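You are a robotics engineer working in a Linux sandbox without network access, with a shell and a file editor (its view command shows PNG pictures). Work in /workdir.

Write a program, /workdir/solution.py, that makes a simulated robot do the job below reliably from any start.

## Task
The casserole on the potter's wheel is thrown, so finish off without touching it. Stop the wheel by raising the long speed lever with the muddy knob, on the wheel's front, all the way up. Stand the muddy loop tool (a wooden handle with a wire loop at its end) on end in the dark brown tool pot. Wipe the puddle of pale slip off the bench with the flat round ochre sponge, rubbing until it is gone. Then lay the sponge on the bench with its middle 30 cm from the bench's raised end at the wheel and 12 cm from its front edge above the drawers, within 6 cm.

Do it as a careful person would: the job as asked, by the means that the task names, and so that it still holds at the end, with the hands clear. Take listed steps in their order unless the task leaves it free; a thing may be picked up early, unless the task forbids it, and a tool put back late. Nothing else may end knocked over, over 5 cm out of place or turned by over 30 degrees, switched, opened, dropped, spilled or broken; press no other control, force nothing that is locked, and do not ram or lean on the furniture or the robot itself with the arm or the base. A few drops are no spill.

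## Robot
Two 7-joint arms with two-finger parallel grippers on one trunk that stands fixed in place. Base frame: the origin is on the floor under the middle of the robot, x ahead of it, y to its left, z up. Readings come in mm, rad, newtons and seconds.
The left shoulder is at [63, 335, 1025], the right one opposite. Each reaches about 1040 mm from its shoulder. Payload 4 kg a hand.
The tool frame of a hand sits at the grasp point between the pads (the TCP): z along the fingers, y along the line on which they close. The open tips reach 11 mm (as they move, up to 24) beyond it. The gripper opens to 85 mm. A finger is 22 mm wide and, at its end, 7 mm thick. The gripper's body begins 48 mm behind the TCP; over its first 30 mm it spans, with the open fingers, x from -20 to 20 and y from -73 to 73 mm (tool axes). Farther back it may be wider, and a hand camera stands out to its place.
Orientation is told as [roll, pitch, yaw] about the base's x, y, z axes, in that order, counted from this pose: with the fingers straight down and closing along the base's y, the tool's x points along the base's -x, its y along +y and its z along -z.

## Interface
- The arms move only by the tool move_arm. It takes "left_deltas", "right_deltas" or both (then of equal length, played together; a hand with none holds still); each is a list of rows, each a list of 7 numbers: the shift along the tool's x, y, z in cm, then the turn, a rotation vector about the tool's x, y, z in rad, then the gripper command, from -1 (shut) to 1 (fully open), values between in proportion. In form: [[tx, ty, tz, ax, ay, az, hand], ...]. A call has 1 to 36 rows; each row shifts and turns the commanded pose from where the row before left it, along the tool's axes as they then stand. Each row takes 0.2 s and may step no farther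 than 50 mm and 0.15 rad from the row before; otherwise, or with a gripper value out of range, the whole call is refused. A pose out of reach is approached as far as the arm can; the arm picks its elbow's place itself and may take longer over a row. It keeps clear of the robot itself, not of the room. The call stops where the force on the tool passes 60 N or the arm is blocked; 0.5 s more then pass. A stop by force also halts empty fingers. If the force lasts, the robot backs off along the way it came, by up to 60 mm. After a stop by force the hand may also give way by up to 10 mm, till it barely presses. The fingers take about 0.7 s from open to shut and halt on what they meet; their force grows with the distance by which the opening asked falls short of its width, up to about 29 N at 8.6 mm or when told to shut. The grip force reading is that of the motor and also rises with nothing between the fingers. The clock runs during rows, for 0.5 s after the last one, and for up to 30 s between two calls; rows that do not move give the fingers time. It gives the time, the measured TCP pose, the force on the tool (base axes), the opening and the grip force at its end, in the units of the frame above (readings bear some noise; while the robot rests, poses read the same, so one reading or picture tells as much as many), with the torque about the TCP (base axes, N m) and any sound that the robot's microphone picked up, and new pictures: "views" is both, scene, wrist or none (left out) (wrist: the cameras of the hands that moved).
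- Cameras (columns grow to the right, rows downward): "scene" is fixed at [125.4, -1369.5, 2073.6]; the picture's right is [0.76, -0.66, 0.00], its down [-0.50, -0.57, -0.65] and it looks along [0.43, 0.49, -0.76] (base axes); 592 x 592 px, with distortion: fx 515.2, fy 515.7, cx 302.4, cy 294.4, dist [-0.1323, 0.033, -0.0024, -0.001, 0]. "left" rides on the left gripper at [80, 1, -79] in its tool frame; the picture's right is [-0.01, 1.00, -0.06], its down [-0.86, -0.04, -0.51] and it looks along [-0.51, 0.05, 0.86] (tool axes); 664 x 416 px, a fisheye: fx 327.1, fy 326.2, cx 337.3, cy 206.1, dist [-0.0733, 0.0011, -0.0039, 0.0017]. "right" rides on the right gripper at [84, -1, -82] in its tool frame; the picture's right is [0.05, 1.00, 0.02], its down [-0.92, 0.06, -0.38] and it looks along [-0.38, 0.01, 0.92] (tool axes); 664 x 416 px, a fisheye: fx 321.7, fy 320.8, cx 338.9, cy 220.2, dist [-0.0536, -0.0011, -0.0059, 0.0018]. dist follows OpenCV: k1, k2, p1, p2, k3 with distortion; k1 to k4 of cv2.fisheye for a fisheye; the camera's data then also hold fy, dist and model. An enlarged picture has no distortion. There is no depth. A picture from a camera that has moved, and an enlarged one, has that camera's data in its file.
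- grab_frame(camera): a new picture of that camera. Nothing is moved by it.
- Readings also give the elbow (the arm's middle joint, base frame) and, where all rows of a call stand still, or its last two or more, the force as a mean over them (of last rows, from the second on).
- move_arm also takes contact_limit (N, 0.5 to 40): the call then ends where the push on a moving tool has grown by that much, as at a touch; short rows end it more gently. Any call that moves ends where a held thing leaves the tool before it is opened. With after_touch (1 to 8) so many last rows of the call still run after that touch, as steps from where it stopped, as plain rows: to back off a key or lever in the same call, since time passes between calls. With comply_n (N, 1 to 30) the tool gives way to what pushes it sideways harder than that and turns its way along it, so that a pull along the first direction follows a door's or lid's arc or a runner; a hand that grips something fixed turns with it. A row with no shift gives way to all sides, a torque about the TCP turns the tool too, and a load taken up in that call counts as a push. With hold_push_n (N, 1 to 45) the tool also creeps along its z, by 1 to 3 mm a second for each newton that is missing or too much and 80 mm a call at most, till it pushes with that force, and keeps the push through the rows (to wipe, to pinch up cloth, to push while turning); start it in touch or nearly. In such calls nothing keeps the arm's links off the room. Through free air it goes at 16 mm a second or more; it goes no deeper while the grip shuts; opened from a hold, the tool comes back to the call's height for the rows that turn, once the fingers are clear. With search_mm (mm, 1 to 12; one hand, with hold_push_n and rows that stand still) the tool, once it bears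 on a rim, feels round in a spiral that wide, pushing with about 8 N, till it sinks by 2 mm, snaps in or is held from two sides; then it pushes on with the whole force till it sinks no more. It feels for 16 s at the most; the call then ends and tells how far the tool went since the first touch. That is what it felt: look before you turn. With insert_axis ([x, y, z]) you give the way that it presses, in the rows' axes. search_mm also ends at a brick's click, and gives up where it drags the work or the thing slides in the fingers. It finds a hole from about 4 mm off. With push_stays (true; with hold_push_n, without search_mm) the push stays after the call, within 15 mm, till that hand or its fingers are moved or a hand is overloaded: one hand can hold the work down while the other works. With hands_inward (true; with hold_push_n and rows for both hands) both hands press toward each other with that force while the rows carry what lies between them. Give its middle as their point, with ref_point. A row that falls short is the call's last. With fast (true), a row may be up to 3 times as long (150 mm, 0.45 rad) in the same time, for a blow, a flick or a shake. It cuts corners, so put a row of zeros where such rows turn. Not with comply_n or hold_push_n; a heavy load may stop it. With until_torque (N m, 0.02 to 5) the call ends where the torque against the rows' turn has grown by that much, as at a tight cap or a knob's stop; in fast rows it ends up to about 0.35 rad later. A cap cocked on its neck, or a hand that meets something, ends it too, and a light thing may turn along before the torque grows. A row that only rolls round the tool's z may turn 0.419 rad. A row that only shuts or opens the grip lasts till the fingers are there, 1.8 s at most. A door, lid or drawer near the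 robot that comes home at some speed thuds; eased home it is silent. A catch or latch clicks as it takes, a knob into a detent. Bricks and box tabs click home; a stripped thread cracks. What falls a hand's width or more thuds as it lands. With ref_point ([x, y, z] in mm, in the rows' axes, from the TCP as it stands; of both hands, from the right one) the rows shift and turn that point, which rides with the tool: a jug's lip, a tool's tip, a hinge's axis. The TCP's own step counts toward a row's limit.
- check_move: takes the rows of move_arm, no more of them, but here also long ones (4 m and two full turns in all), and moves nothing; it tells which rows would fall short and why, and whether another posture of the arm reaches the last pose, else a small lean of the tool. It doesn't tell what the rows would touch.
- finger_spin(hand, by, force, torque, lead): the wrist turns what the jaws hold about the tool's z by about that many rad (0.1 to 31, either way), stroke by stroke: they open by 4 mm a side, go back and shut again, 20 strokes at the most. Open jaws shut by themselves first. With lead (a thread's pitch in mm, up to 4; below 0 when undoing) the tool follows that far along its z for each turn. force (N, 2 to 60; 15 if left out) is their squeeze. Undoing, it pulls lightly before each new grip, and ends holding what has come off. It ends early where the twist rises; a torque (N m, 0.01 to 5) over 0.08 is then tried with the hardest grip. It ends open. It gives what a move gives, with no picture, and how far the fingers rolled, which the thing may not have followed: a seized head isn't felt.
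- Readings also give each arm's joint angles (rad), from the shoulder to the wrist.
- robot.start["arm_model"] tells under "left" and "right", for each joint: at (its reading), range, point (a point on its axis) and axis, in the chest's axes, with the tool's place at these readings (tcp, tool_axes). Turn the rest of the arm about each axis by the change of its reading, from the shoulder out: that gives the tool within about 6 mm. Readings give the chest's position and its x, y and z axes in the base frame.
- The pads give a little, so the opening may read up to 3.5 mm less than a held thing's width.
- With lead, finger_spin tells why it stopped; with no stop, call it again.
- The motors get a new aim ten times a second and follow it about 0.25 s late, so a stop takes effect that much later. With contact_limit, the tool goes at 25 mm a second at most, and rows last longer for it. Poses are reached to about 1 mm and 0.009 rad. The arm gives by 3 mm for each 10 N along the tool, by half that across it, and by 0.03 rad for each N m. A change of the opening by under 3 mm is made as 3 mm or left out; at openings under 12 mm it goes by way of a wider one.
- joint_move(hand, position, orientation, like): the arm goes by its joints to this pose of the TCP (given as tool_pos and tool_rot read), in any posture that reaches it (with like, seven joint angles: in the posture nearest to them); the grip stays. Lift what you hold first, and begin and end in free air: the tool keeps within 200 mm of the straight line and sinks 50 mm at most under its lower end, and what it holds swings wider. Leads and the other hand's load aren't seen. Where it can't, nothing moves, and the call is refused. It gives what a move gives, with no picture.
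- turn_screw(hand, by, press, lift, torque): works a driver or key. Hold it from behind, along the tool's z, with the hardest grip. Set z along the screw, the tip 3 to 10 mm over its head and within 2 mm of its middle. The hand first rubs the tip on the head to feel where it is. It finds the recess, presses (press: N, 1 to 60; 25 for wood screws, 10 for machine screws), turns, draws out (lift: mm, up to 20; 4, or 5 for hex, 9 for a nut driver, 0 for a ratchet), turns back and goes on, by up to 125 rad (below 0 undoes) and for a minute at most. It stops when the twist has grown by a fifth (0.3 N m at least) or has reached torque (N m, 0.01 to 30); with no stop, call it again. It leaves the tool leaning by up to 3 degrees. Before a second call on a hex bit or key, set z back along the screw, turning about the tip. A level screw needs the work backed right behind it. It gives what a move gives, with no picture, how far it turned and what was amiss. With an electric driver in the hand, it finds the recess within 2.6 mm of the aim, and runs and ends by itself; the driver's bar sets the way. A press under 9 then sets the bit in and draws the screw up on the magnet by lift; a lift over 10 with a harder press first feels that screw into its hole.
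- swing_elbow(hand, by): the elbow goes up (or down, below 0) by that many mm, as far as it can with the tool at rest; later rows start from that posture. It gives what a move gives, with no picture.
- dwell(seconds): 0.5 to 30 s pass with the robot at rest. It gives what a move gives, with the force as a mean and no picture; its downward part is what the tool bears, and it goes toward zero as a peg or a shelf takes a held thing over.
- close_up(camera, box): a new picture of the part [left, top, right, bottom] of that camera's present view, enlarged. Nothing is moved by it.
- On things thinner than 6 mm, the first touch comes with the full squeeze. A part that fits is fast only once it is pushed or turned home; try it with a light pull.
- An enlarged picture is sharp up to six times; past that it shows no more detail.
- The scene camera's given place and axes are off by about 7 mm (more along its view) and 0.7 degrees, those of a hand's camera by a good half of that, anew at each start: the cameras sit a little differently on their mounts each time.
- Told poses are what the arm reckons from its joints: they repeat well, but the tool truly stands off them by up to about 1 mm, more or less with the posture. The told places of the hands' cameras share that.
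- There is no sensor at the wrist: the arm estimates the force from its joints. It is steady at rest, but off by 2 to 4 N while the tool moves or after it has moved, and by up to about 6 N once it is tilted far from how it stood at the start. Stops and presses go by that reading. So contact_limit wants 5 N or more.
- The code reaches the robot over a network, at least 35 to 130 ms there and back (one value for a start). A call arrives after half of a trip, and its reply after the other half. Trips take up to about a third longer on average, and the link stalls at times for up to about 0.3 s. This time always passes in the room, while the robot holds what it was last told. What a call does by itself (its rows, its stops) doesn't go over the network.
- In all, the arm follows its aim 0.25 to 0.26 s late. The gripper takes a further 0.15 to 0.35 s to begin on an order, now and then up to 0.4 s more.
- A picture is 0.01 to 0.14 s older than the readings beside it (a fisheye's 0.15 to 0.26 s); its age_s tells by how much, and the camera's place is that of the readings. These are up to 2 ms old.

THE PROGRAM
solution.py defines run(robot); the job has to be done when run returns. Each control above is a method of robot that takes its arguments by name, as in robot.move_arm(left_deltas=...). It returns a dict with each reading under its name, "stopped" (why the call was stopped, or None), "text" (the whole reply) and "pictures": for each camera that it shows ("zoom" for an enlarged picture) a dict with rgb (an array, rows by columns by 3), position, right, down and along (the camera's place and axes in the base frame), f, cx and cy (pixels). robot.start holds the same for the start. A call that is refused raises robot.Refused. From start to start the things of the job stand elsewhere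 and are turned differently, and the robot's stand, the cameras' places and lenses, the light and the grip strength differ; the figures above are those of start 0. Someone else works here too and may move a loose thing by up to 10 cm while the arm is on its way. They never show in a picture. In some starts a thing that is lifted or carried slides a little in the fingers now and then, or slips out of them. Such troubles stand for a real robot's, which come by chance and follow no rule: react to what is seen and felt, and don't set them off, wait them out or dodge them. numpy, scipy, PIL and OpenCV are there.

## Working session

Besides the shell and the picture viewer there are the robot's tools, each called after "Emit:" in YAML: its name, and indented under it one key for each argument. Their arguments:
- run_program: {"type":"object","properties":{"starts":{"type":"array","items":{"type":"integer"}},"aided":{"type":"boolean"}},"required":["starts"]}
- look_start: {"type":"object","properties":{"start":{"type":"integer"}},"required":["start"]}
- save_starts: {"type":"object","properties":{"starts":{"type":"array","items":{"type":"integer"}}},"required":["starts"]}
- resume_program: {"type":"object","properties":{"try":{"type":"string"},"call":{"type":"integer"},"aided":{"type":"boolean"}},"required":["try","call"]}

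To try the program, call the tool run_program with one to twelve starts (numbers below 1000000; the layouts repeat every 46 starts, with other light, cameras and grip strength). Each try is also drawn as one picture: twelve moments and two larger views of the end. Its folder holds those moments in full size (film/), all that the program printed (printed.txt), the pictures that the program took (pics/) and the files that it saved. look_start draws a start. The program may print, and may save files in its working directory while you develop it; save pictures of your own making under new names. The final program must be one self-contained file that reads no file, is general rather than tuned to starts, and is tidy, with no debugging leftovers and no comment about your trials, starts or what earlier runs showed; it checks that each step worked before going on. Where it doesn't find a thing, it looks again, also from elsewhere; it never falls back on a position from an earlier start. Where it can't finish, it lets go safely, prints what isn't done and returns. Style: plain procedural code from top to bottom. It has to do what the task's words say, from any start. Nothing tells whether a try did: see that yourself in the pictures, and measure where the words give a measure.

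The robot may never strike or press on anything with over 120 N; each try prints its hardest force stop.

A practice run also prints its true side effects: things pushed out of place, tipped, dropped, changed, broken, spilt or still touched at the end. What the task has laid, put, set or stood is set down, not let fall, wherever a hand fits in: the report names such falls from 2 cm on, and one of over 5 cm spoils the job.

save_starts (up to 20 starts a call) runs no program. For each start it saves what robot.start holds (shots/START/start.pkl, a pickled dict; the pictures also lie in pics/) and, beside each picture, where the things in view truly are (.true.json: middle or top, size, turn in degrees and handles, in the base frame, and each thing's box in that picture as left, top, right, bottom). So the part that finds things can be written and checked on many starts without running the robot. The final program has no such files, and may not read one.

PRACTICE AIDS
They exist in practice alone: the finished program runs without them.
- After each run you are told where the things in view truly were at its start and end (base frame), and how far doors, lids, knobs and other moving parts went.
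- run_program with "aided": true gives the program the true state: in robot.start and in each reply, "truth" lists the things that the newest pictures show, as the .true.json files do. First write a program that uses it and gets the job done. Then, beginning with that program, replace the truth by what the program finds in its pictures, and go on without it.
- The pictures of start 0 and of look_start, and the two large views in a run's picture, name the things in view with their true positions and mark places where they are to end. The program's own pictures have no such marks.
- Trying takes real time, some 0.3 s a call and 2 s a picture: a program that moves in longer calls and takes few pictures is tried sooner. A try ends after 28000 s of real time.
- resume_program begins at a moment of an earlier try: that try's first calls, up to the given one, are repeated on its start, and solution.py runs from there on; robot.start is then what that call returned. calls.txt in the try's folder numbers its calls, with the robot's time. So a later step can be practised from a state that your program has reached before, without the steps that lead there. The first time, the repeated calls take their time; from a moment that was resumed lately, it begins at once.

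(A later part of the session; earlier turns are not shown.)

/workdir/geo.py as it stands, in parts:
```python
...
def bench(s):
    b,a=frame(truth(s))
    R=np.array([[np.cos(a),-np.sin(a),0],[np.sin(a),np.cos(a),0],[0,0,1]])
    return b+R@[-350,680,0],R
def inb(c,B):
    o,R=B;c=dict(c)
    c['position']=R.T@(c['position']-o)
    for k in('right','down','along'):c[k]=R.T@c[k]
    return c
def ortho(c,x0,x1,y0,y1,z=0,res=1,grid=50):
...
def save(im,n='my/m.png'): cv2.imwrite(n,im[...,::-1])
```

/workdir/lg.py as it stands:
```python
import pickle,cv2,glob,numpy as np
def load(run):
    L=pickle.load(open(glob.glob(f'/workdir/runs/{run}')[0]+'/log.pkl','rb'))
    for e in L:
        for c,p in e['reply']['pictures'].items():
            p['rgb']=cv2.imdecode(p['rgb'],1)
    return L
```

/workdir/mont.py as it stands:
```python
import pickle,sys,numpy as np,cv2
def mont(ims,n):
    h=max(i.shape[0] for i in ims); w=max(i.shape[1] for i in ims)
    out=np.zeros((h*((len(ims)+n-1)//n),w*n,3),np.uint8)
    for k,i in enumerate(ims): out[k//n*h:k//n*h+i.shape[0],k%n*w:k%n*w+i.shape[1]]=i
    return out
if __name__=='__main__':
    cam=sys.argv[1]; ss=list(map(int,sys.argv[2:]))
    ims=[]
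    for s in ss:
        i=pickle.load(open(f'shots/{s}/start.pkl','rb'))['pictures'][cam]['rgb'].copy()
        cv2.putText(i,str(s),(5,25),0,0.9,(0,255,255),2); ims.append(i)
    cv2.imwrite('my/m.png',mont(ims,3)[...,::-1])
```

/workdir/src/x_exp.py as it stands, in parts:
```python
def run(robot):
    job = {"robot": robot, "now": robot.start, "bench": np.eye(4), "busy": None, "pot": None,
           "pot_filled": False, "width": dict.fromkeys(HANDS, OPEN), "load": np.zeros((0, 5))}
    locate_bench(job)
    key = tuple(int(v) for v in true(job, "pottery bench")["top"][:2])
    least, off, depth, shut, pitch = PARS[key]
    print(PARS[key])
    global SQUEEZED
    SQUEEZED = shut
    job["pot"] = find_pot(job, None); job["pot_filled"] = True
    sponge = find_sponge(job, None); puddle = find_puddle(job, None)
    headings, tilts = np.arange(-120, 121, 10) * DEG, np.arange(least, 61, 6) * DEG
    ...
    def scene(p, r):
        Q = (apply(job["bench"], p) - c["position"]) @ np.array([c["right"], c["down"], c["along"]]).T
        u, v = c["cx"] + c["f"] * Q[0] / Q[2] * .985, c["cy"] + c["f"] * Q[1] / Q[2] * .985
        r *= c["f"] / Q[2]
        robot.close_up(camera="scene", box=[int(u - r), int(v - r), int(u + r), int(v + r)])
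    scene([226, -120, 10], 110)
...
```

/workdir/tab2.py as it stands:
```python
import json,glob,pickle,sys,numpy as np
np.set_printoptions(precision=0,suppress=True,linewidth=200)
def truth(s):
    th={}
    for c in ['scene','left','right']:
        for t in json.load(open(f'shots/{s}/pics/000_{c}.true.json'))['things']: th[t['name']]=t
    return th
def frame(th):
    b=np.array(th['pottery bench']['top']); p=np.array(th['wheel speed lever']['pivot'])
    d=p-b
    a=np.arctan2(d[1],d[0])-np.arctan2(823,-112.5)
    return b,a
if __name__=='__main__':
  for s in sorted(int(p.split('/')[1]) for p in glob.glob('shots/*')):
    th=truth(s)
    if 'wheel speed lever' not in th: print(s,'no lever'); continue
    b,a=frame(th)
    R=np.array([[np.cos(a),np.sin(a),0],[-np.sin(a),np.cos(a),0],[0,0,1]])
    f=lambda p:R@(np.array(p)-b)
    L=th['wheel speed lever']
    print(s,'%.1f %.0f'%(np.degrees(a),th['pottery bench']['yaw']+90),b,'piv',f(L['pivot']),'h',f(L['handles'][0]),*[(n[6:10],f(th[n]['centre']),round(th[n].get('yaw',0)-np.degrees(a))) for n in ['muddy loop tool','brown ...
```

Emit:
run_program:
  starts: [24,3,5,18,9,30,17,1,27,12]
  aided: true

```text
start 24: the program ran to its end; ended at 55 s after 27 calls; force stops 0; side effects: none; picture: runs/010_start24/film.png
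truly, at the start (base frame, mm): wheel speed lever middle [664.0, 133.0, 536.0], turned to 20.0 degrees (shut 0.0, open 30.0); muddy loop tool middle [432.0, -352.0, 716.0], turned 16.0 degrees; brown tool pot middle [602.0, -410.0, 766.0], turned 145.0 degrees; muddy round sponge middle [705.0, -140.0, 720.0]; pottery bench top [661.0, -737.0, 709.0], turned -96.0 degrees; middle-sized clay ball middle [724.0, -371.0, 740.0]; wet clay dab middle [680.0, -66.0, 721.0]
truly, at the end (base frame, mm): wheel speed lever middle [664.0, 133.0, 536.0], turned to 20.0 degrees (shut 0.0, open 30.0); muddy loop tool middle [432.0, -352.0, 716.0], turned 14.0 degrees; brown tool pot middle [602.0, -410.0, 766.0], turned 145.0 degrees; muddy round sponge middle [464.0, -331.0, 727.0]; pottery bench top [661.0, -737.0, 709.0], turned -96.0 degrees; wet clay dab middle [680.0, -66.0, 721.0]; middle-sized clay ball middle [724.0, -371.0, 740.0]; pointed wooden rib middle [758.0, -210.0, 712.0], turned -96.0 degrees; dry clay scrap middle [775.0, -164.0, 711.0], turned -127.0 degrees; plaster block middle [810.0, -270.0, 726.0], turned -96.0 degrees; small clay lump middle [816.0, -196.0, 722.0]; dry clay scrap middle [816.0, -171.0, 714.0], turned -123.0 degrees; dry clay scrap middle [869.0, -165.0, 715.0], turned 3.0 degrees; small clay ball middle [839.0, -409.0, 737.0]; square wooden rib middle [853.0, -109.0, 711.0], turned -96.0 degrees; dry clay scrap middle [879.0, -182.0, 713.0], turned -73.0 degrees
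truly, parts that move: wheel speed lever turns from 0 (shut) to 30 (open) degrees: 20 at the start, 20 to 20 on the way, 20 at the end; top bench drawer slides from 0 (shut) to 360 (open) mm: 0 at the start, 0 to 0 on the way, 0 at the end; calliper leg turns from 0 (shut) to 70 (open) degrees: 0 at the start, 0 to 0 on the way, 0 at the end; middle bench drawer slides from 0 (shut) to 360 (open) mm: 0 at the start, 0 to 0 on the way, 0 at the end

start 3: the program ran to its end; ended at 49 s after 27 calls; force stops 0; side effects: none; picture: runs/010_start3/film.png
truly, at the start (base frame, mm): wheel speed lever middle [639.0, 116.0, 537.0], turned to 20.0 degrees (shut 0.0, open 30.0); muddy loop tool middle [425.0, -337.0, 717.0], turned 55.0 degrees; brown tool pot middle [557.0, -479.0, 767.0], turned 59.0 degrees; muddy round sponge middle [682.0, -156.0, 721.0]; pottery bench top [641.0, -754.0, 710.0], turned -96.0 degrees
truly, at the end (base frame, mm): wheel speed lever middle [639.0, 116.0, 537.0], turned to 20.0 degrees (shut 0.0, open 30.0); muddy loop tool middle [420.0, -334.0, 718.0], turned 54.0 degrees; brown tool pot middle [557.0, -479.0, 767.0], turned 59.0 degrees; muddy round sponge middle [438.0, -350.0, 730.0]; pottery bench top [641.0, -754.0, 710.0], turned -96.0 degrees; wet clay dab middle [656.0, -83.0, 723.0]; middle-sized clay ball middle [702.0, -387.0, 741.0]; pointed wooden rib middle [735.0, -226.0, 713.0], turned -96.0 degrees; small clay lump middle [792.0, -212.0, 724.0]; dry clay scrap middle [779.0, -169.0, 712.0], turned -117.0 degrees; plaster block middle [796.0, -289.0, 727.0], turned -107.0 degrees; dry clay scrap middle [793.0, -187.0, 715.0], turned -123.0 degrees; dry clay scrap middle [846.0,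 -180.0, 716.0], turned 3.0 degrees; small clay ball middle [816.0, -425.0, 738.0]; square wooden rib middle [829.0, -125.0, 712.0], turned -96.0 degrees; dry clay scrap middle [856.0, -197.0, 714.0], turned -72.0 degrees
truly, parts that move: wheel speed lever turns from 0 (shut) to 30 (open) degrees: 20 at the start, 20 to 20 on the way, 20 at the end; top bench drawer slides from 0 (shut) to 360 (open) mm: 0 at the start, 0 to 0 on the way, 0 at the end; calliper leg turns from 0 (shut) to 70 (open) degrees: 0 at the start, 0 to 0 on the way, 0 at the end; middle bench drawer slides from 0 (shut) to 360 (open) mm: 0 at the start, 0 to 0 on the way, 0 at the end

start 5: the program ran to its end; ended at 42 s after 28 calls; force stops 0; side effects: sponge was laid on the spill, not wiped over it; picture: runs/010_start5/film.png
truly, at the start (base frame, mm): wheel speed lever middle [592.0, 182.0, 542.0], turned to 20.0 degrees (shut 0.0, open 30.0); muddy loop tool middle [781.0, -223.0, 722.0], turned 139.0 degrees; brown tool pot middle [945.0, -259.0, 772.0], turned -42.0 degrees; muddy round sponge middle [818.0, 24.0, 726.0]; pottery bench top [1222.0, -419.0, 715.0], turned -50.0 degrees
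truly, at the end (base frame, mm): wheel speed lever middle [592.0, 182.0, 542.0], turned to 20.0 degrees (shut 0.0, open 30.0); muddy loop tool middle [781.0, -223.0, 722.0], turned 139.0 degrees; brown tool pot middle [945.0, -259.0, 772.0], turned -42.0 degrees; muddy round sponge middle [793.0, -54.0, 726.0]; pottery bench top [1222.0, -419.0, 715.0], turned -50.0 degrees; wet clay dab middle [748.0, 56.0, 728.0]; dry clay scrap middle [874.0, 60.0, 717.0], turned -108.0 degrees; pointed wooden rib middle [906.0, 14.0, 718.0], turned -50.0 degrees; small clay lump middle [935.0, 65.0, 729.0]; dry clay scrap middle [917.0, 83.0, 720.0], turned -77.0 degrees; middle-sized clay ball middle [999.0, -121.0, 746.0]; square wooden rib middle [897.0, 152.0, 717.0], turned -50.0 degrees; plaster block middle [999.0, 14.0, 732.0], turned -47.0 degrees; dry clay scrap middle [949.0, 126.0, 721.0], turned 49.0 degrees; dry clay crumb middle [731.0, 149.0, 636.0], turned -55.0 degrees; dry clay scrap middle [968.0, 121.0, 719.0], turned -26.0 degrees
truly, parts that move: wheel speed lever turns from 0 (shut) to 30 (open) degrees: 20 at the start, 20 to 20 on the way, 20 at the end

start 18: the program ran to its end; ended at 54 s after 27 calls; force stops 0; side effects: none; picture: runs/010_start18/film.png
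truly, at the start (base frame, mm): wheel speed lever middle [864.0, 231.0, 540.0], turned to 20.0 degrees (shut 0.0, open 30.0); muddy loop tool middle [747.0, -287.0, 721.0], turned -83.0 degrees; brown tool pot middle [880.0, -344.0, 771.0], turned 179.0 degrees; muddy round sponge middle [960.0, -28.0, 725.0]; pottery bench top [1039.0, -621.0, 713.0], turned -85.0 degrees
truly, at the end (base frame, mm): wheel speed lever middle [864.0, 231.0, 540.0], turned to 20.0 degrees (shut 0.0, open 30.0); muddy loop tool middle [767.0, -369.0, 721.0], turned -87.0 degrees; brown tool pot middle [880.0, -344.0, 771.0], turned 179.0 degrees; muddy round sponge middle [769.0, -263.0, 729.0]; pottery bench top [1039.0, -621.0, 713.0], turned -85.0 degrees; wet clay dab middle [921.0, 39.0, 726.0]; middle-sized clay ball middle [1026.0, -250.0, 744.0]; pointed wooden rib middle [1026.0, -86.0, 716.0], turned -85.0 degrees; plaster block middle [1087.0, -147.0, 730.0], turned -98.0 degrees; dry clay scrap middle [1049.0, -18.0, 715.0], turned -107.0 degrees; small clay lump middle [1080.0, -60.0, 727.0]; dry clay scrap middle [1075.0, -35.0, 719.0], turned -111.0 degrees; small clay ball middle [1145.0, -264.0, 741.0]; dry clay scrap middle [1126.0, -19.0, 720.0], turned 15.0 degrees; top bench drawer middle [872.0, -389.0, 573.0], slid to 0.0 (shut 0.0, open 360.0); square wooden rib middle [1098.0, 32.0, 716.0], turned -85.0 degrees
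truly, parts that move: wheel speed lever turns from 0 (shut) to 30 (open) degrees: 20 at the start, 20 to 20 on the way, 20 at the end; top bench drawer slides from 0 (shut) to 360 (open) mm: 0 at the start, 0 to 0 on the way, 0 at the end; calliper leg turns from 0 (shut) to 70 (open) degrees: 0 at the start, 0 to 0 on the way, 0 at the end; middle bench drawer slides from 0 (shut) to 360 (open) mm: 0 at the start, 0 to 0 on the way, 0 at the end

start 9: the program ran to its end; ended at 49 s after 27 calls; force stops 0; side effects: none; picture: runs/010_start9/film.png
truly, at the start (base frame, mm): wheel speed lever middle [761.0, 434.0, 543.0], turned to 20.0 degrees (shut 0.0, open 30.0); muddy loop tool middle [693.0, -117.0, 724.0], turned -142.0 degrees; brown tool pot middle [830.0, -145.0, 774.0], turned 6.0 degrees; muddy round sponge middle [863.0, 177.0, 728.0]; pottery bench top [956.0, -414.0, 716.0], turned -83.0 degrees
truly, at the end (base frame, mm): wheel speed lever middle [761.0, 434.0, 543.0], turned to 20.0 degrees (shut 0.0, open 30.0); muddy loop tool middle [693.0, -117.0, 724.0], turned -142.0 degrees; brown tool pot middle [830.0, -145.0, 774.0], turned 6.0 degrees; muddy round sponge middle [669.0, -67.0, 728.0]; pottery bench top [956.0, -414.0, 716.0], turned -83.0 degrees; wet clay dab middle [822.0, 243.0, 729.0]; pointed wooden rib middle [930.0, 121.0, 719.0], turned -83.0 degrees; middle-sized clay ball middle [934.0, -43.0, 747.0]; dry clay scrap middle [955.0, 192.0, 718.0], turned -98.0 degrees; small clay lump middle [983.0, 148.0, 730.0]; plaster block middle [995.0, 75.0, 733.0], turned -83.0 degrees; dry clay scrap middle [978.0, 172.0, 722.0], turned -110.0 degrees; dry clay scrap middle [1028.0, 190.0, 723.0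], turned 16.0 degrees; square wooden rib middle [1000.0, 241.0, 719.0], turned -83.0 degrees; dry clay scrap middle [1042.0, 176.0, 721.0], turned -60.0 degrees; small clay ball middle [1054.0, -55.0, 744.0]
truly, parts that move: wheel speed lever turns from 0 (shut) to 30 (open) degrees: 20 at the start, 20 to 20 on the way, 20 at the end; top bench drawer slides from 0 (shut) to 360 (open) mm: 0 at the start, 0 to 0 on the way, 0 at the end; calliper leg turns from 0 (shut) to 70 (open) degrees: 0 at the start, 0 to 0 on the way, 0 at the end; middle bench drawer slides from 0 (shut) to 360 (open) mm: 0 at the start, 0 to 0 on the way, 0 at the end

start 30: the program ran to its end; ended at 50 s after 27 calls; force stops 0; side effects: none; picture: runs/010_start30/film.png
truly, at the start (base frame, mm): wheel speed lever middle [749.0, 131.0, 535.0], turned to 20.0 degrees (shut 0.0, open 30.0); muddy loop tool middle [581.0, -341.0, 715.0], turned 121.0 degrees; brown tool pot middle [728.0, -372.0, 765.0], turned 78.0 degrees; muddy round sponge middle [805.0, -139.0, 719.0]; pottery bench top [796.0, -737.0, 707.0], turned -93.0 degrees
truly, at the end (base frame, mm): wheel speed lever middle [749.0, 131.0, 535.0], turned to 20.0 degrees (shut 0.0, open 30.0); muddy loop tool middle [581.0, -341.0, 715.0], turned 118.0 degrees; brown tool pot middle [727.0, -393.0, 765.0], turned 87.0 degrees; muddy round sponge middle [571.0, -346.0, 730.0]; pottery bench top [796.0, -737.0, 707.0], turned -93.0 degrees; wet clay dab middle [776.0, -67.0, 720.0]; pointed wooden rib middle [862.0, -206.0, 710.0], turned -93.0 degrees; middle-sized clay ball middle [838.0, -369.0, 738.0]; dry clay scrap middle [897.0, -143.0, 709.0], turned -107.0 degrees; small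 clay lump middle [919.0, -189.0, 721.0]; plaster block middle [918.0, -263.0, 724.0], turned -93.0 degrees; dry clay scrap middle [918.0, -163.0, 713.0], turned -120.0 degrees; dry clay scrap middle [971.0, -154.0, 714.0], turned 6.0 degrees; square wooden rib middle [951.0, -100.0, 710.0], turned -93.0 degrees; dry clay scrap middle [981.0, -171.0, 712.0], turned -69.0 degrees; small clay ball middle [954.0, -400.0, 735.0]
truly, parts that move: wheel speed lever turns from 0 (shut) to 30 (open) degrees: 20 at the start, 20 to 20 on the way, 20 at the end; top bench drawer slides from 0 (shut) to 360 (open) mm: 0 at the start, 0 to 0 on the way, 0 at the end; calliper leg turns from 0 (shut) to 70 (open) degrees: 0 at the start, 0 to 0 on the way, 0 at the end; middle bench drawer slides from 0 (shut) to 360 (open) mm: 0 at the start, 0 to 0 on the way, 0 at the end

start 17: the program ran to its end; ended at 62 s after 27 calls; force stops 0; side effects: none; picture: runs/010_start17/film.png
truly, at the start (base frame, mm): wheel speed lever middle [811.0, -325.0, 534.0], turned to 20.0 degrees (shut 0.0, open 30.0); muddy loop tool middle [300.0, -576.0, 714.0], turned -73.0 degrees; brown tool pot middle [385.0, -694.0, 764.0], turned 48.0 degrees; muddy round sponge middle [678.0, -567.0, 718.0]; pottery bench top [281.0, -1015.0, 706.0], turned -134.0 degrees; middle-sized clay ball middle [553.0, -762.0, 737.0]; wet clay dab middle [703.0, -493.0, 719.0]
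truly, at the end (base frame, mm): wheel speed lever middle [811.0, -325.0, 534.0], turned to 20.0 degrees (shut 0.0, open 30.0); muddy loop tool middle [296.0, -577.0, 714.0], turned -82.0 degrees; brown tool pot middle [385.0, -694.0, 764.0], turned 48.0 degrees; muddy round sponge middle [371.0, -573.0, 718.0]; pottery bench top [281.0, -1015.0, 706.0], turned -134.0 degrees; wet clay dab middle [703.0, -493.0, 719.0]; middle-sized clay ball middle [553.0, -762.0, 737.0]; pointed wooden rib middle [678.0, -655.0, 709.0], turned -134.0 degrees; dry clay scrap middle [730.0, -596.0, 708.0], turned -145.0 degrees; plaster block middle [673.0, -741.0, 723.0], turned -141.0 degrees; small clay lump middle [732.0, -678.0, 720.0]; dry clay scrap middle [748.0, -659.0, 712.0], turned -160.0 degrees; dry clay scrap middle [793.0, -686.0, 713.0], turned -34.0 degrees; small clay ball middle [621.0, -862.0, 734.0]; square wooden rib middle [814.0, -632.0, 709.0], turned -134.0 degrees; dry clay scrap middle [791.0, -705.0, 711.0], turned -110.0 degrees
truly, parts that move: wheel speed lever turns from 0 (shut) to 30 (open) degrees: 20 at the start, 20 to 20 on the way, 20 at the end; wheel reverse switch turns from 0 (shut) to 24 (open) degrees: -0 at the start, -0 to -0 on the way, -0 at the end; top bench drawer slides from 0 (shut) to 360 (open) mm: 0 at the start, 0 to 0 on the way, 0 at the end; calliper leg turns from 0 (shut) to 70 (open) degrees: 0 at the start, 0 to 0 on the way, 0 at the end; middle bench drawer slides from 0 (shut) to 360 (open) mm: 0 at the start, 0 to 0 on the way, 0 at the end

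start 1: the program ran to its end; ended at 59 s after 27 calls; force stops 0; side effects: none; picture: runs/010_start1/film.png
truly, at the start (base frame, mm): wheel speed lever middle [519.0, 156.0, 533.0], turned to 20.0 degrees (shut 0.0, open 30.0); muddy loop tool middle [362.0, -283.0, 713.0], turned 14.0 degrees; brown tool pot middle [436.0, -464.0, 763.0], turned 16.0 degrees; muddy round sponge middle [585.0, -112.0, 717.0]; pottery bench top [595.0, -710.0, 706.0], turned -91.0 degrees; middle-sized clay ball middle [625.0, -340.0, 737.0]; pointed wooden rib middle [644.0, -177.0, 709.0], turned -91.0 degrees; plaster block middle [714.0, -238.0, 723.0], turned -80.0 degrees; wet clay dab middle [553.0, -41.0, 719.0]
truly, at the end (base frame, mm): wheel speed lever middle [519.0, 156.0, 533.0], turned to 20.0 degrees (shut 0.0, open 30.0); muddy loop tool middle [358.0, -303.0, 714.0], turned -20.0 degrees; brown tool pot middle [436.0, -464.0, 763.0], turned 16.0 degrees; muddy round sponge middle [372.0, -268.0, 723.0]; pottery bench top [595.0, -710.0, 706.0], turned -91.0 degrees; wet clay dab middle [553.0, -41.0, 719.0]; pointed wooden rib middle [644.0, -177.0, 709.0], turned -91.0 degrees; dry clay scrap middle [645.0, -119.0, 708.0], turned -59.0 degrees; small clay lump middle [700.0, -158.0, 720.0]; dry clay scrap middle [698.0, -132.0, 711.0], turned -118.0 degrees; middle-sized clay ball middle [625.0, -340.0, 737.0]; plaster block middle [714.0, -238.0, 723.0], turned -80.0 degrees; square wooden rib middle [729.0, -68.0, 708.0], turned -91.0 degrees; dry clay scrap middle [750.0, -121.0, 712.0], turned 8.0 degrees; dry clay scrap middle [761.0, -138.0, 710.0], turned -68.0 degrees; wet clay scrap middle [763.0, -91.0, 711.0]
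truly, parts that move: wheel speed lever turns from 0 (shut) to 30 (open) degrees: 20 at the start, 20 to 20 on the way, 20 at the end; top bench drawer slides from 0 (shut) to 360 (open) mm: 0 at the start, 0 to 0 on the way, 0 at the end; calliper leg turns from 0 (shut) to 70 (open) degrees: 0 at the start, 0 to 0 on the way, 0 at the end; middle bench drawer slides from 0 (shut) to 360 (open) mm: 0 at the start, 0 to 0 on the way, 0 at the end

start 27: the program ran to its end; ended at 53 s after 27 calls; force stops 0; side effects: none; picture: runs/010_start27/film.png
truly, at the start (base frame, mm): wheel speed lever middle [884.0, 229.0, 541.0], turned to 20.0 degrees (shut 0.0, open 30.0); muddy loop tool middle [667.0, -217.0, 721.0], turned 77.0 degrees; brown tool pot middle [792.0, -387.0, 771.0], turned -120.0 degrees; muddy round sponge middle [926.0, -44.0, 725.0]; pottery bench top [885.0, -641.0, 714.0], turned -96.0 degrees
truly, at the end (base frame, mm): wheel speed lever middle [884.0, 229.0, 541.0], turned to 20.0 degrees (shut 0.0, open 30.0); muddy loop tool middle [649.0, -263.0, 721.0], turned 68.0 degrees; brown tool pot middle [792.0, -387.0, 771.0], turned -120.0 degrees; muddy round sponge middle [687.0, -236.0, 730.0]; pottery bench top [885.0, -641.0, 714.0], turned -96.0 degrees; wet clay dab middle [901.0, 29.0, 727.0]; middle-sized clay ball middle [947.0, -275.0, 745.0]; pointed wooden rib middle [980.0, -114.0, 717.0], turned -96.0 degrees; dry clay scrap middle [1002.0, -52.0, 716.0], turned -115.0 degrees; plaster block middle [1032.0, -173.0, 731.0], turned -96.0 degrees; small clay lump middle [1037.0, -99.0, 727.0]; dry clay scrap middle [1038.0, -74.0, 719.0], turned -123.0 degrees; dry clay scrap middle [1090.0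, -68.0, 720.0], turned 3.0 degrees; small clay ball middle [1061.0, -313.0, 742.0]; square wooden rib middle [1074.0, -12.0, 716.0], turned -96.0 degrees; dry clay scrap middle [1100.0, -85.0, 718.0], turned -72.0 degrees
truly, parts that move: wheel speed lever turns from 0 (shut) to 30 (open) degrees: 20 at the start, 20 to 20 on the way, 20 at the end; wheel reverse switch turns from 0 (shut) to 24 (open) degrees: -0 at the start, -0 to -0 on the way, -0 at the end; top bench drawer slides from 0 (shut) to 360 (open) mm: 0 at the start, 0 to 0 on the way, 0 at the end; calliper leg turns from 0 (shut) to 70 (open) degrees: 0 at the start, 0 to 0 on the way, 0 at the end; middle bench drawer slides from 0 (shut) to 360 (open) mm: 0 at the start, 0 to 0 on the way, 0 at the end

start 12: the program ran to its end; ended at 47 s after 27 calls; force stops 0; side effects: none; picture: runs/010_start12/film.png
truly, at the start (base frame, mm): wheel speed lever middle [699.0, 275.0, 534.0], turned to 20.0 degrees (shut 0.0, open 30.0); muddy loop tool middle [469.0, -259.0, 714.0], turned -10.0 degrees; brown tool pot middle [672.0, -297.0, 764.0], turned -90.0 degrees; muddy round sponge middle [755.0, 5.0, 718.0]; pottery bench top [742.0, -594.0, 707.0], turned -93.0 degrees; middle-sized clay ball middle [786.0, -225.0, 738.0]; wet clay dab middle [726.0, 77.0, 720.0]; pointed wooden rib middle [811.0, -63.0, 710.0], turned -93.0 degrees
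truly, at the end (base frame, mm): wheel speed lever middle [699.0, 275.0, 534.0], turned to 20.0 degrees (shut 0.0, open 30.0); muddy loop tool middle [469.0, -259.0, 714.0], turned -10.0 degrees; brown tool pot middle [672.0, -297.0, 764.0], turned -90.0 degrees; muddy round sponge middle [520.0, -201.0, 718.0]; pottery bench top [742.0, -594.0, 707.0], turned -93.0 degrees; wet clay dab middle [726.0, 77.0, 720.0]; pointed wooden rib middle [811.0, -63.0, 710.0], turned -93.0 degrees; middle-sized clay ball middle [786.0, -225.0, 738.0]; small clay lump middle [868.0, -46.0, 720.0]; plaster block middle [866.0, -120.0, 724.0], turned -93.0 degrees; dry clay scrap middle [840.0, 36.0, 709.0], turned -70.0 degrees; dry clay scrap middle [867.0, -20.0, 712.0], turned -120.0 degrees; dry clay scrap middle [920.0, -11.0, 713.0], turned 6.0 degrees; square wooden rib middle [900.0, 43.0, 709.0], turned -93.0 degrees; dry clay scrap middle [930.0, -28.0, 711.0], turned -70.0 degrees; small clay ball middle [902.0, -257.0, 735.0]
truly, parts that move: wheel speed lever turns from 0 (shut) to 30 (open) degrees: 20 at the start, 20 to 20 on the way, 20 at the end; top bench drawer slides from 0 (shut) to 360 (open) mm: 0 at the start, 0 to 0 on the way, 0 at the end; calliper leg turns from 0 (shut) to 70 (open) degrees: 0 at the start, 0 to 0 on the way, 0 at the end; middle bench drawer slides from 0 (shut) to 360 (open) mm: 0 at the start, 0 to 0 on the way, 0 at the end
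```

```bash
cd /workdir; for s in 24 3 5 18 9 30 17 1 27 12; do echo ==== $s; sed 's/np.float64//g; s/\.0)/)/g; s/[()]//g' runs/010_start$s/out.txt | grep -v -e close_up -e '^None$' -e cpu | cut -c1-150 | awk '/^None/{printf "%s ", $4; next} {print}'; done; python - <<'P'
from lg import *
from geo import *
ims=[]
for s in (24,3,5,18,9,30,17,1,27,12):
    L=load(f'010_start{s}')
    z=[e for e in L if e['call']=='close_up']
    i=cv2.resize(z[0]['reply']['pictures']['zoom']['rgb'],(270,270),interpolation=cv2.INTER_AREA); cv2.putText(i,str(s),(3,20),0,.7,(0,0,255),2); ims.append(i)
    for e in [e for e in L if 'look_at' in e['stack'] and e['reply']['pictures']]+z[1:]:
        c=list(e['reply']['pictures'].values())[0]; B=e['bench']
        ims.append(ortho(inb(c,(B[:3,3],B[:3,:3])),130,332,-272,-70,0,0.75,0))
save(mont(ims,6))
P
```

```text
==== 24
0, 22, 6, 45, 0
sponge right 20.0 0.0
  sponge [330. -81.  18.] in hand [24.6  1.2  9.2] z [23, 23, 21, 15] 36.0 44.4 4.3 [0.4, -0.3, -1.8] tips 5.4
  sponge [329. -82.  38.] in hand [24.4  1.1  8.7] z [43, 42, 40, 34] 56.0 44.4 4.4 [0.8, -0.4, -0.6] tips 24.8
-0.8] -0.4] -0.6]   sponge [ 184. -229.   16.] in hand [24.8  0.8  7.5] z [22, 10, 18, 13] 34.0 44.4 4.5 [1.0, 0.7, -0.6] tips 1.6
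  sponge [ 107. -300.   38.] in hand [24.5  1.4  9.1] z [42, 33, 41, 34] 56.0 44.4 4.2 [0.4, 0.8, -0.2] tips 25.5
  sponge [ 109. -299.   18.] in hand [46.7  0.7 28.7] z [10, 14, 19, 17] 38.0 85.1 0.0 [1.5, 0.1, -1.1] tips 35.4
==== 3
15, 22, 4, 45, 10
sponge right 20.0 14.999999999999998
  sponge [330. -81.  19.] in hand [23.8  0.4 15.5] z [24, 24, 21, 16] 36.0 45.2 4.7 [0.3, -1.0, 1.9] tips 4.9
  sponge [329. -80.  40.] in hand [24.2 -0.2 14.4] z [45, 44, 41, 37] 57.0 45.2 4.2 [0.9, -0.2, 0.0] tips 24.7
3.0] 1.8] 1.8]   sponge [ 183. -227.   16.] in hand [25.7  0.1  9.5] z [22, 9, 19, 11] 34.0 45.2 4.0 [-0.9, 1.6, 1.8] tips 1.1
  sponge [ 106. -300.   39.] in hand [24.3  0.2 14.8] z [41, 35, 38, 36] 57.0 45.2 4.3 [1.4, 0.5, 0.9] tips 24.1
  sponge [ 105. -300.   20.] in hand [34.1 -0.1 38.2] z [15, 24, 21, 10] 42.0 85.1 0.0 [0.6, -0.2, 0.8] tips 35.2
==== 5
24, 22, 4, 40, 10
sponge left -59.99999999999999 24.0
  sponge [330. -83.  23.] in hand [26.  -1.1 16.5] z [24, 21, 19, 27] 43.0 40.4 5.2 [-0.2, 0.8, 1.3] tips 3.7
  sponge [331. -82.  45.] in hand [26.4 -1.9 16. ] z [46, 43, 41, 49] 65.0 40.4 5.1 [-0.3, -0.7, 2.1] tips 25.3
4.5]    #14 t=25.4 move_arm left hand out of reach, approached as far as the arm can: row 2 row 2: joint 4 at its end 1 is at the shoulder; short by 19.0 m
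3.1]    #16 t=26.6 move_arm left hand out of reach, approached as far as the arm can: row 1 row 1: joint 4 at its end 1 is at the shoulder; short by 14.0 m
2.0]   sponge [ 276. -106.   17.] in hand [27.1 -1.8 15.5] z [14, 20, 13, 17] 37.0 40.4 4.8 [-0.4, 0.8, 2.0] tips 1.7
   #18 t=27.7 move_arm left hand out of reach, approached as far as the arm can: row 1 row 1: joint 4 at its end 1 is at the shoulder; short by 15.0 m
  sponge [ 272. -110.   17.] in hand [26.7 -0.4 15.9] z [15, 21, 13, 17] 37.0 40.4 5.3 [0.3, 1.4, 2.5] tips 2.1
   #20 t=29.1 move_arm left hand out of reach, approached as far as the arm can: row 2 row 2: joint 4 at its end 1 is at the shoulder; short by 11.0 m
   #22 t=35.3 move_arm left hand out of reach, approached as far as the arm can: row 2 row 2: joint 4 at its end 1 is at the shoulder; short by 7.0 mm
   #23 t=36.6 move_arm left hand out of reach, approached as far as the arm can: row 3 row 3: joint 4 at its end 1 is at the shoulder; short by 7.0 mm
  sponge [ 258. -124.   11.] in hand [29.3 -4.3 14.4] z [5, 5, 4, 4] 25.0 85.2 0.0 [-1.0, 2.0, 2.3] tips 3.0
   #25 t=39.3 move_arm left hand out of reach, approached as far as the arm can: row 3 row 3: joint 4 at its end 1 is at the shoulder; short by 22.0 m
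==== 18
30, 22, 3.5, 40, 10
sponge right 10.0 48.0
  sponge [329. -81.  12.] in hand [12.5  0.6 34.4] z [12, 6, 6, 10] 26.0 42.2 5.5 [1.1, -0.6, 1.6] tips 4.1
  sponge [328. -83.  29.] in hand [ 8.6  0.4 36.6] z [26, 25, 24, 28] 44.0 42.2 4.8 [1.3, -0.3, -0.9] tips 25.7
2.7] 3.4] 6.1]   sponge [ 180. -222.   12.] in hand [16.5 -1.9 30.7] z [5, 11, 8, 10] 27.0 41.4 4.6 [-0.1, 3.9, 6.1] tips 3.4
  sponge [ 106. -303.   17.] in hand [ 5.2 -0.8 43.3] z [11, 17, 14, 17] 34.0 41.1 3.9 [0.1, 1.8, -0.3] tips 20.6
  sponge [ 115. -298.   16.] in hand [12.5 -0.2 62.9] z [11, 13, 15, 15] 34.0 85.1 0.0 [1.1, 0.2, -2.1] tips 34.7
==== 9
24, 22, 5, 50, 0
sponge left 10.0 24.0
  sponge [328. -82.  12.] in hand [18.8  0.6 25.6] z [13, 14, 13, 9] 26.0 48.0 4.8 [0.8, 0.9, 1.9] tips 4.8
  sponge [328. -83.  23.] in hand [15.4  1.1 33.3] z [14, 22, 24, 18] 41.0 47.6 3.9 [-0.5, 0.3, 2.2] tips 24.5
7.8] 4.9] 9.6]   sponge [ 184. -222.   13.] in hand [23.4 -0.7 23.5] z [15, 15, 12, 15] 29.0 47.6 3.4 [-0.1, 7.0, 9.6] tips 2.3
  sponge [ 105. -303.   16.] in hand [17.1  0.2 36.5] z [12, 13, 8, 16] 33.0 47.6 3.0 [0.5, 1.0, 0.9] tips 19.8
  sponge [ 106. -302.   12.] in hand [24.5  1.5 51.6] z [5, 5, 5, 5] 25.0 85.2 0.1 [0.0, -0.1, 0.3] tips 36.1
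==== 30
18, 22, 5, 35, 5
sponge right 10.0 18.0
  sponge [330. -81.  24.] in hand [26.3 -1.4 14.6] z [30, 29, 21, 20] 44.0 35.2 6.0 [-1.1, 0.9, -1.3] tips 5.6
  sponge [329. -81.  45.] in hand [26.3 -0.7 13.1] z [52, 50, 42, 40] 65.0 35.2 5.9 [-0.8, 1.0, -1.1] tips 25.1
-0.2] 1.2] 3.0]   sponge [ 183. -226.   18.] in hand [26.2 -0.9 13.6] z [22, 20, 18, 19] 37.0 35.2 6.1 [1.1, 4.0, 3.0] tips 1.2
  sponge [ 109. -300.   43.] in hand [26.  -0.2 14.8] z [49, 47, 41, 45] 63.0 35.2 5.7 [-2.7, 2.1, 0.0] tips 24.8
  sponge [ 105. -301.   23.] in hand [32.5  0.8 36.6] z [27, 28, 15, 15] 46.0 85.1 0.1 [0.5, -1.0, -1.7] tips 34.8
==== 17
12, 22, 4, 30, 15
sponge right 20.0 12.0
  sponge [331. -81.  26.] in hand [27.5  0.7  8.2] z [30, 27, 28, 19] 46.0 30.8 6.1 [2.2, 0.2, -0.1] tips 4.0
  sponge [332. -82.  47.] in hand [28.6  1.1  7.8] z [51, 48, 49, 39] 68.0 30.8 6.1 [1.1, 0.7, -0.5] tips 24.2
0.1] 0.7] 0.4]   sponge [ 187. -226.   20.] in hand [27.9 -0.6  4.1] z [18, 17, 27, 11] 42.0 31.2 5.0 [1.5, 0.9, 0.4] tips 1.9
  sponge [ 109. -299.   48.] in hand [28.4  0.6  7.4] z [53, 51, 48, 40] 70.0 31.2 5.9 [-0.2, -0.3, -0.5] tips 25.0
  sponge [ 110. -298.   12.] in hand [39.6  0.1 45.6] z [5, 5, 5, 5] 25.0 85.2 0.1 [-0.1, -0.6, -0.4] tips 35.8
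==== 1
12, 19, 6, 52, 8
sponge right 20.0 12.0
  sponge [332. -81.  12.] in hand [21.8 -0.1 20.1] z [11, 12, 11, 5] 26.0 52.8 4.1 [-0.7, -0.6, -2.1] tips 5.5
  sponge [331. -80.  27.] in hand [20.7 -0.7 24.4] z [18, 25, 26, 28] 42.0 52.8 4.0 [-1.1, -1.2, 0.3] tips 25.0
3.7] 0.2] 0.7]   sponge [ 187. -223.   14.] in hand [27.  -0.6  9.3] z [20, 16, 11, 14] 33.0 52.4 3.2 [-0.8, 1.3, 0.7] tips 0.2
   #18 t=40.3 move_arm right hand out of reach, approached as far as the arm can: row 6 row 6: joint 4 at its end 1 is at the shoulder; short by 10.0 
  sponge [ 123. -218.   27.] in hand [26.   0.6 24.6] z [27, 21, 31, 24] 46.0 52.4 3.2 [-0.6, -0.3, 0.2] tips 24.7
   #20 t=46.1 move_arm right hand out of reach, approached as far as the arm can: row 4 row 4: joint 4 at its end 1 is at the shoulder; short by 10.0 
   #22 t=51.5 move_arm right hand out of reach, approached as far as the arm can: row 2 row 2: joint 4 at its end 1 is at the shoulder; short by 6.0 m
  sponge [ 118. -243.   17.] in hand [25.7 -7.3 17.5] z [13, 12, 17, 17] 36.0 84.7 0.2 [-0.1, 0.7, 0.8] tips 16.9
==== 27
30, 22, 3.5, 45, 5
sponge right 20.0 42.0
  sponge [329. -82.  12.] in hand [14.5 -0.  31.9] z [13, 8, 13, 13] 25.0 45.2 4.7 [-0.3, -0.4, 1.0] tips 3.9
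  sponge [329. -81.  26.] in hand [10.6 -0.7 37.4] z [23, 27, 26, 25] 41.0 45.2 4.2 [-0.3, -0.2, 0.0] tips 24.7
4.2] 3.8] 2.7]   sponge [ 182. -222.   12.] in hand [19.8 -1.2 30.1] z [16, 12, 12, 12] 27.0 45.2 4.0 [-0.5, 2.6, 2.7] tips 1.7
  sponge [ 108. -301.   24.] in hand [10.7  0.8 39. ] z [20, 22, 17, 22] 39.0 44.8 3.0 [-0.8, 0.6, -0.3] tips 23.9
  sponge [ 110. -298.   16.] in hand [14.3 -0.7 58. ] z [13, 11, 14, 15] 34.0 85.2 0.0 [-1.2, 0.0, -0.4] tips 35.2
==== 12
12, 17, 5, 45, 8
sponge right 20.0 12.0
  sponge [328. -82.  17.] in hand [16.9  0.6 15. ] z [14, 21, 25, 19] 35.0 47.3 5.1 [-0.2, -0.5, -1.1] tips 5.7
  sponge [328. -82.  39.] in hand [17.4  0.8 13.2] z [35, 44, 46, 41] 58.0 46.7 5.1 [-0.2, -1.5, 0.3] tips 25.7
1.9] 1.9] 0.0]   sponge [ 180. -227.   17.] in hand [18.9 -0.3  6.9] z [19, 19, 17, 19] 36.0 46.4 4.5 [-1.4, 0.7, 0.0] tips 0.7
  sponge [ 105. -300.   40.] in hand [18.5  0.7 11.7] z [38, 49, 44, 38] 59.0 46.4 4.9 [-0.3, -1.7, 0.3] tips 25.0
  sponge [ 105. -301.   11.] in hand [29.   0.2 43.8] z [4, 4, 4, 4] 25.0 85.3 0.1 [-1.2, -0.3, -0.2] tips 35.3
```

View /workdir/my/m.png

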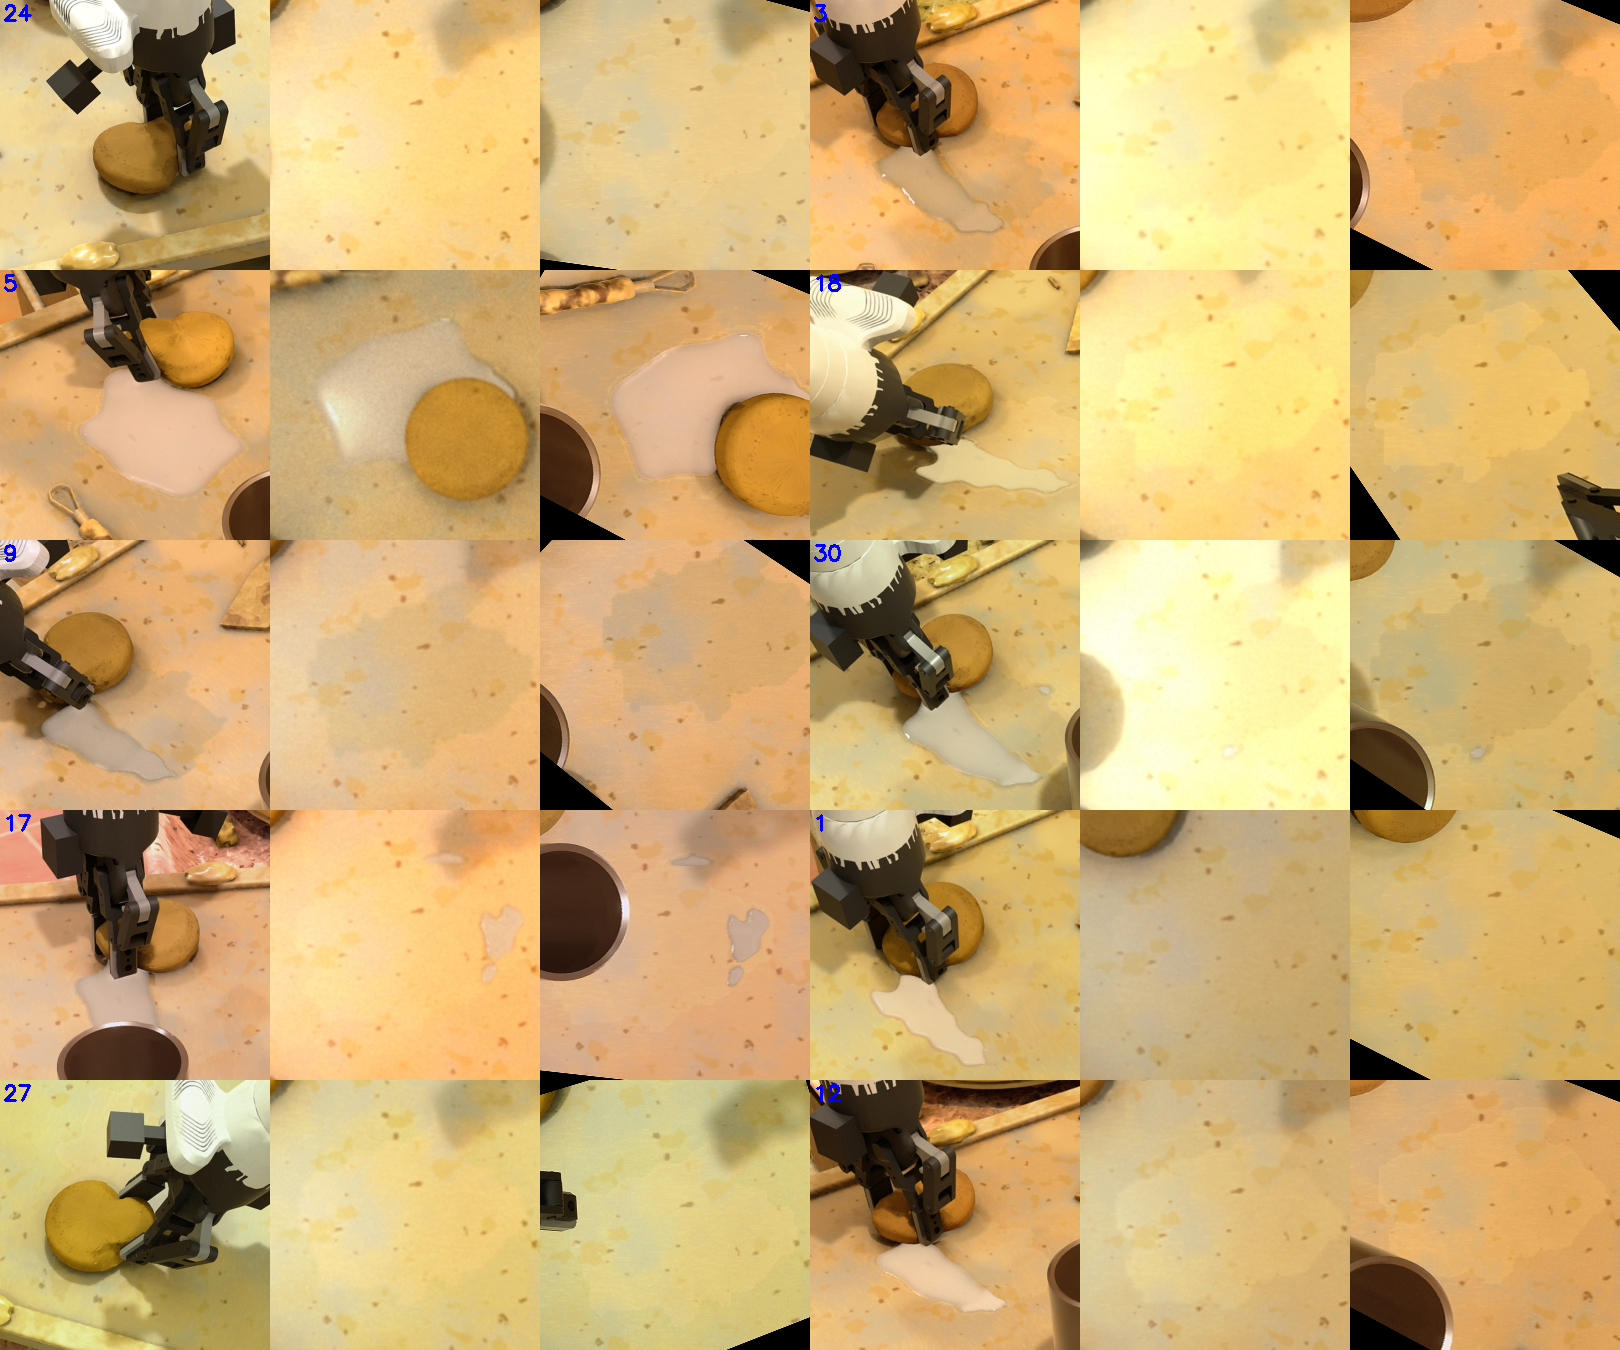

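```bash
cd /workdir && python - <<'P'
from lg import *
from geo import *
ims=[]
for s in (24,5,18,9,17,1,27,12):
    L=load(f'010_start{s}')
    E=[e for e in L if 'locate_bench' in e['stack'] and e['reply']['pictures']]
    cs=[list(e['reply']['pictures'].values())[0] for e in E]+[L[0]['reply']['pictures']['scene']]
    for c in cs:
        i=ortho(inb(c,bench(s)),-150,550,-700,550,0,4.6,0); cv2.drawMarker(i,(int(700/4.6),int(150/4.6)),(0,0,255),0,9); cv2.putText(i,str(s),(3,20),0,.7,(0,0,255),2); ims.append(i)
save(mont(ims,6))
P
```

```text
(no output)
```

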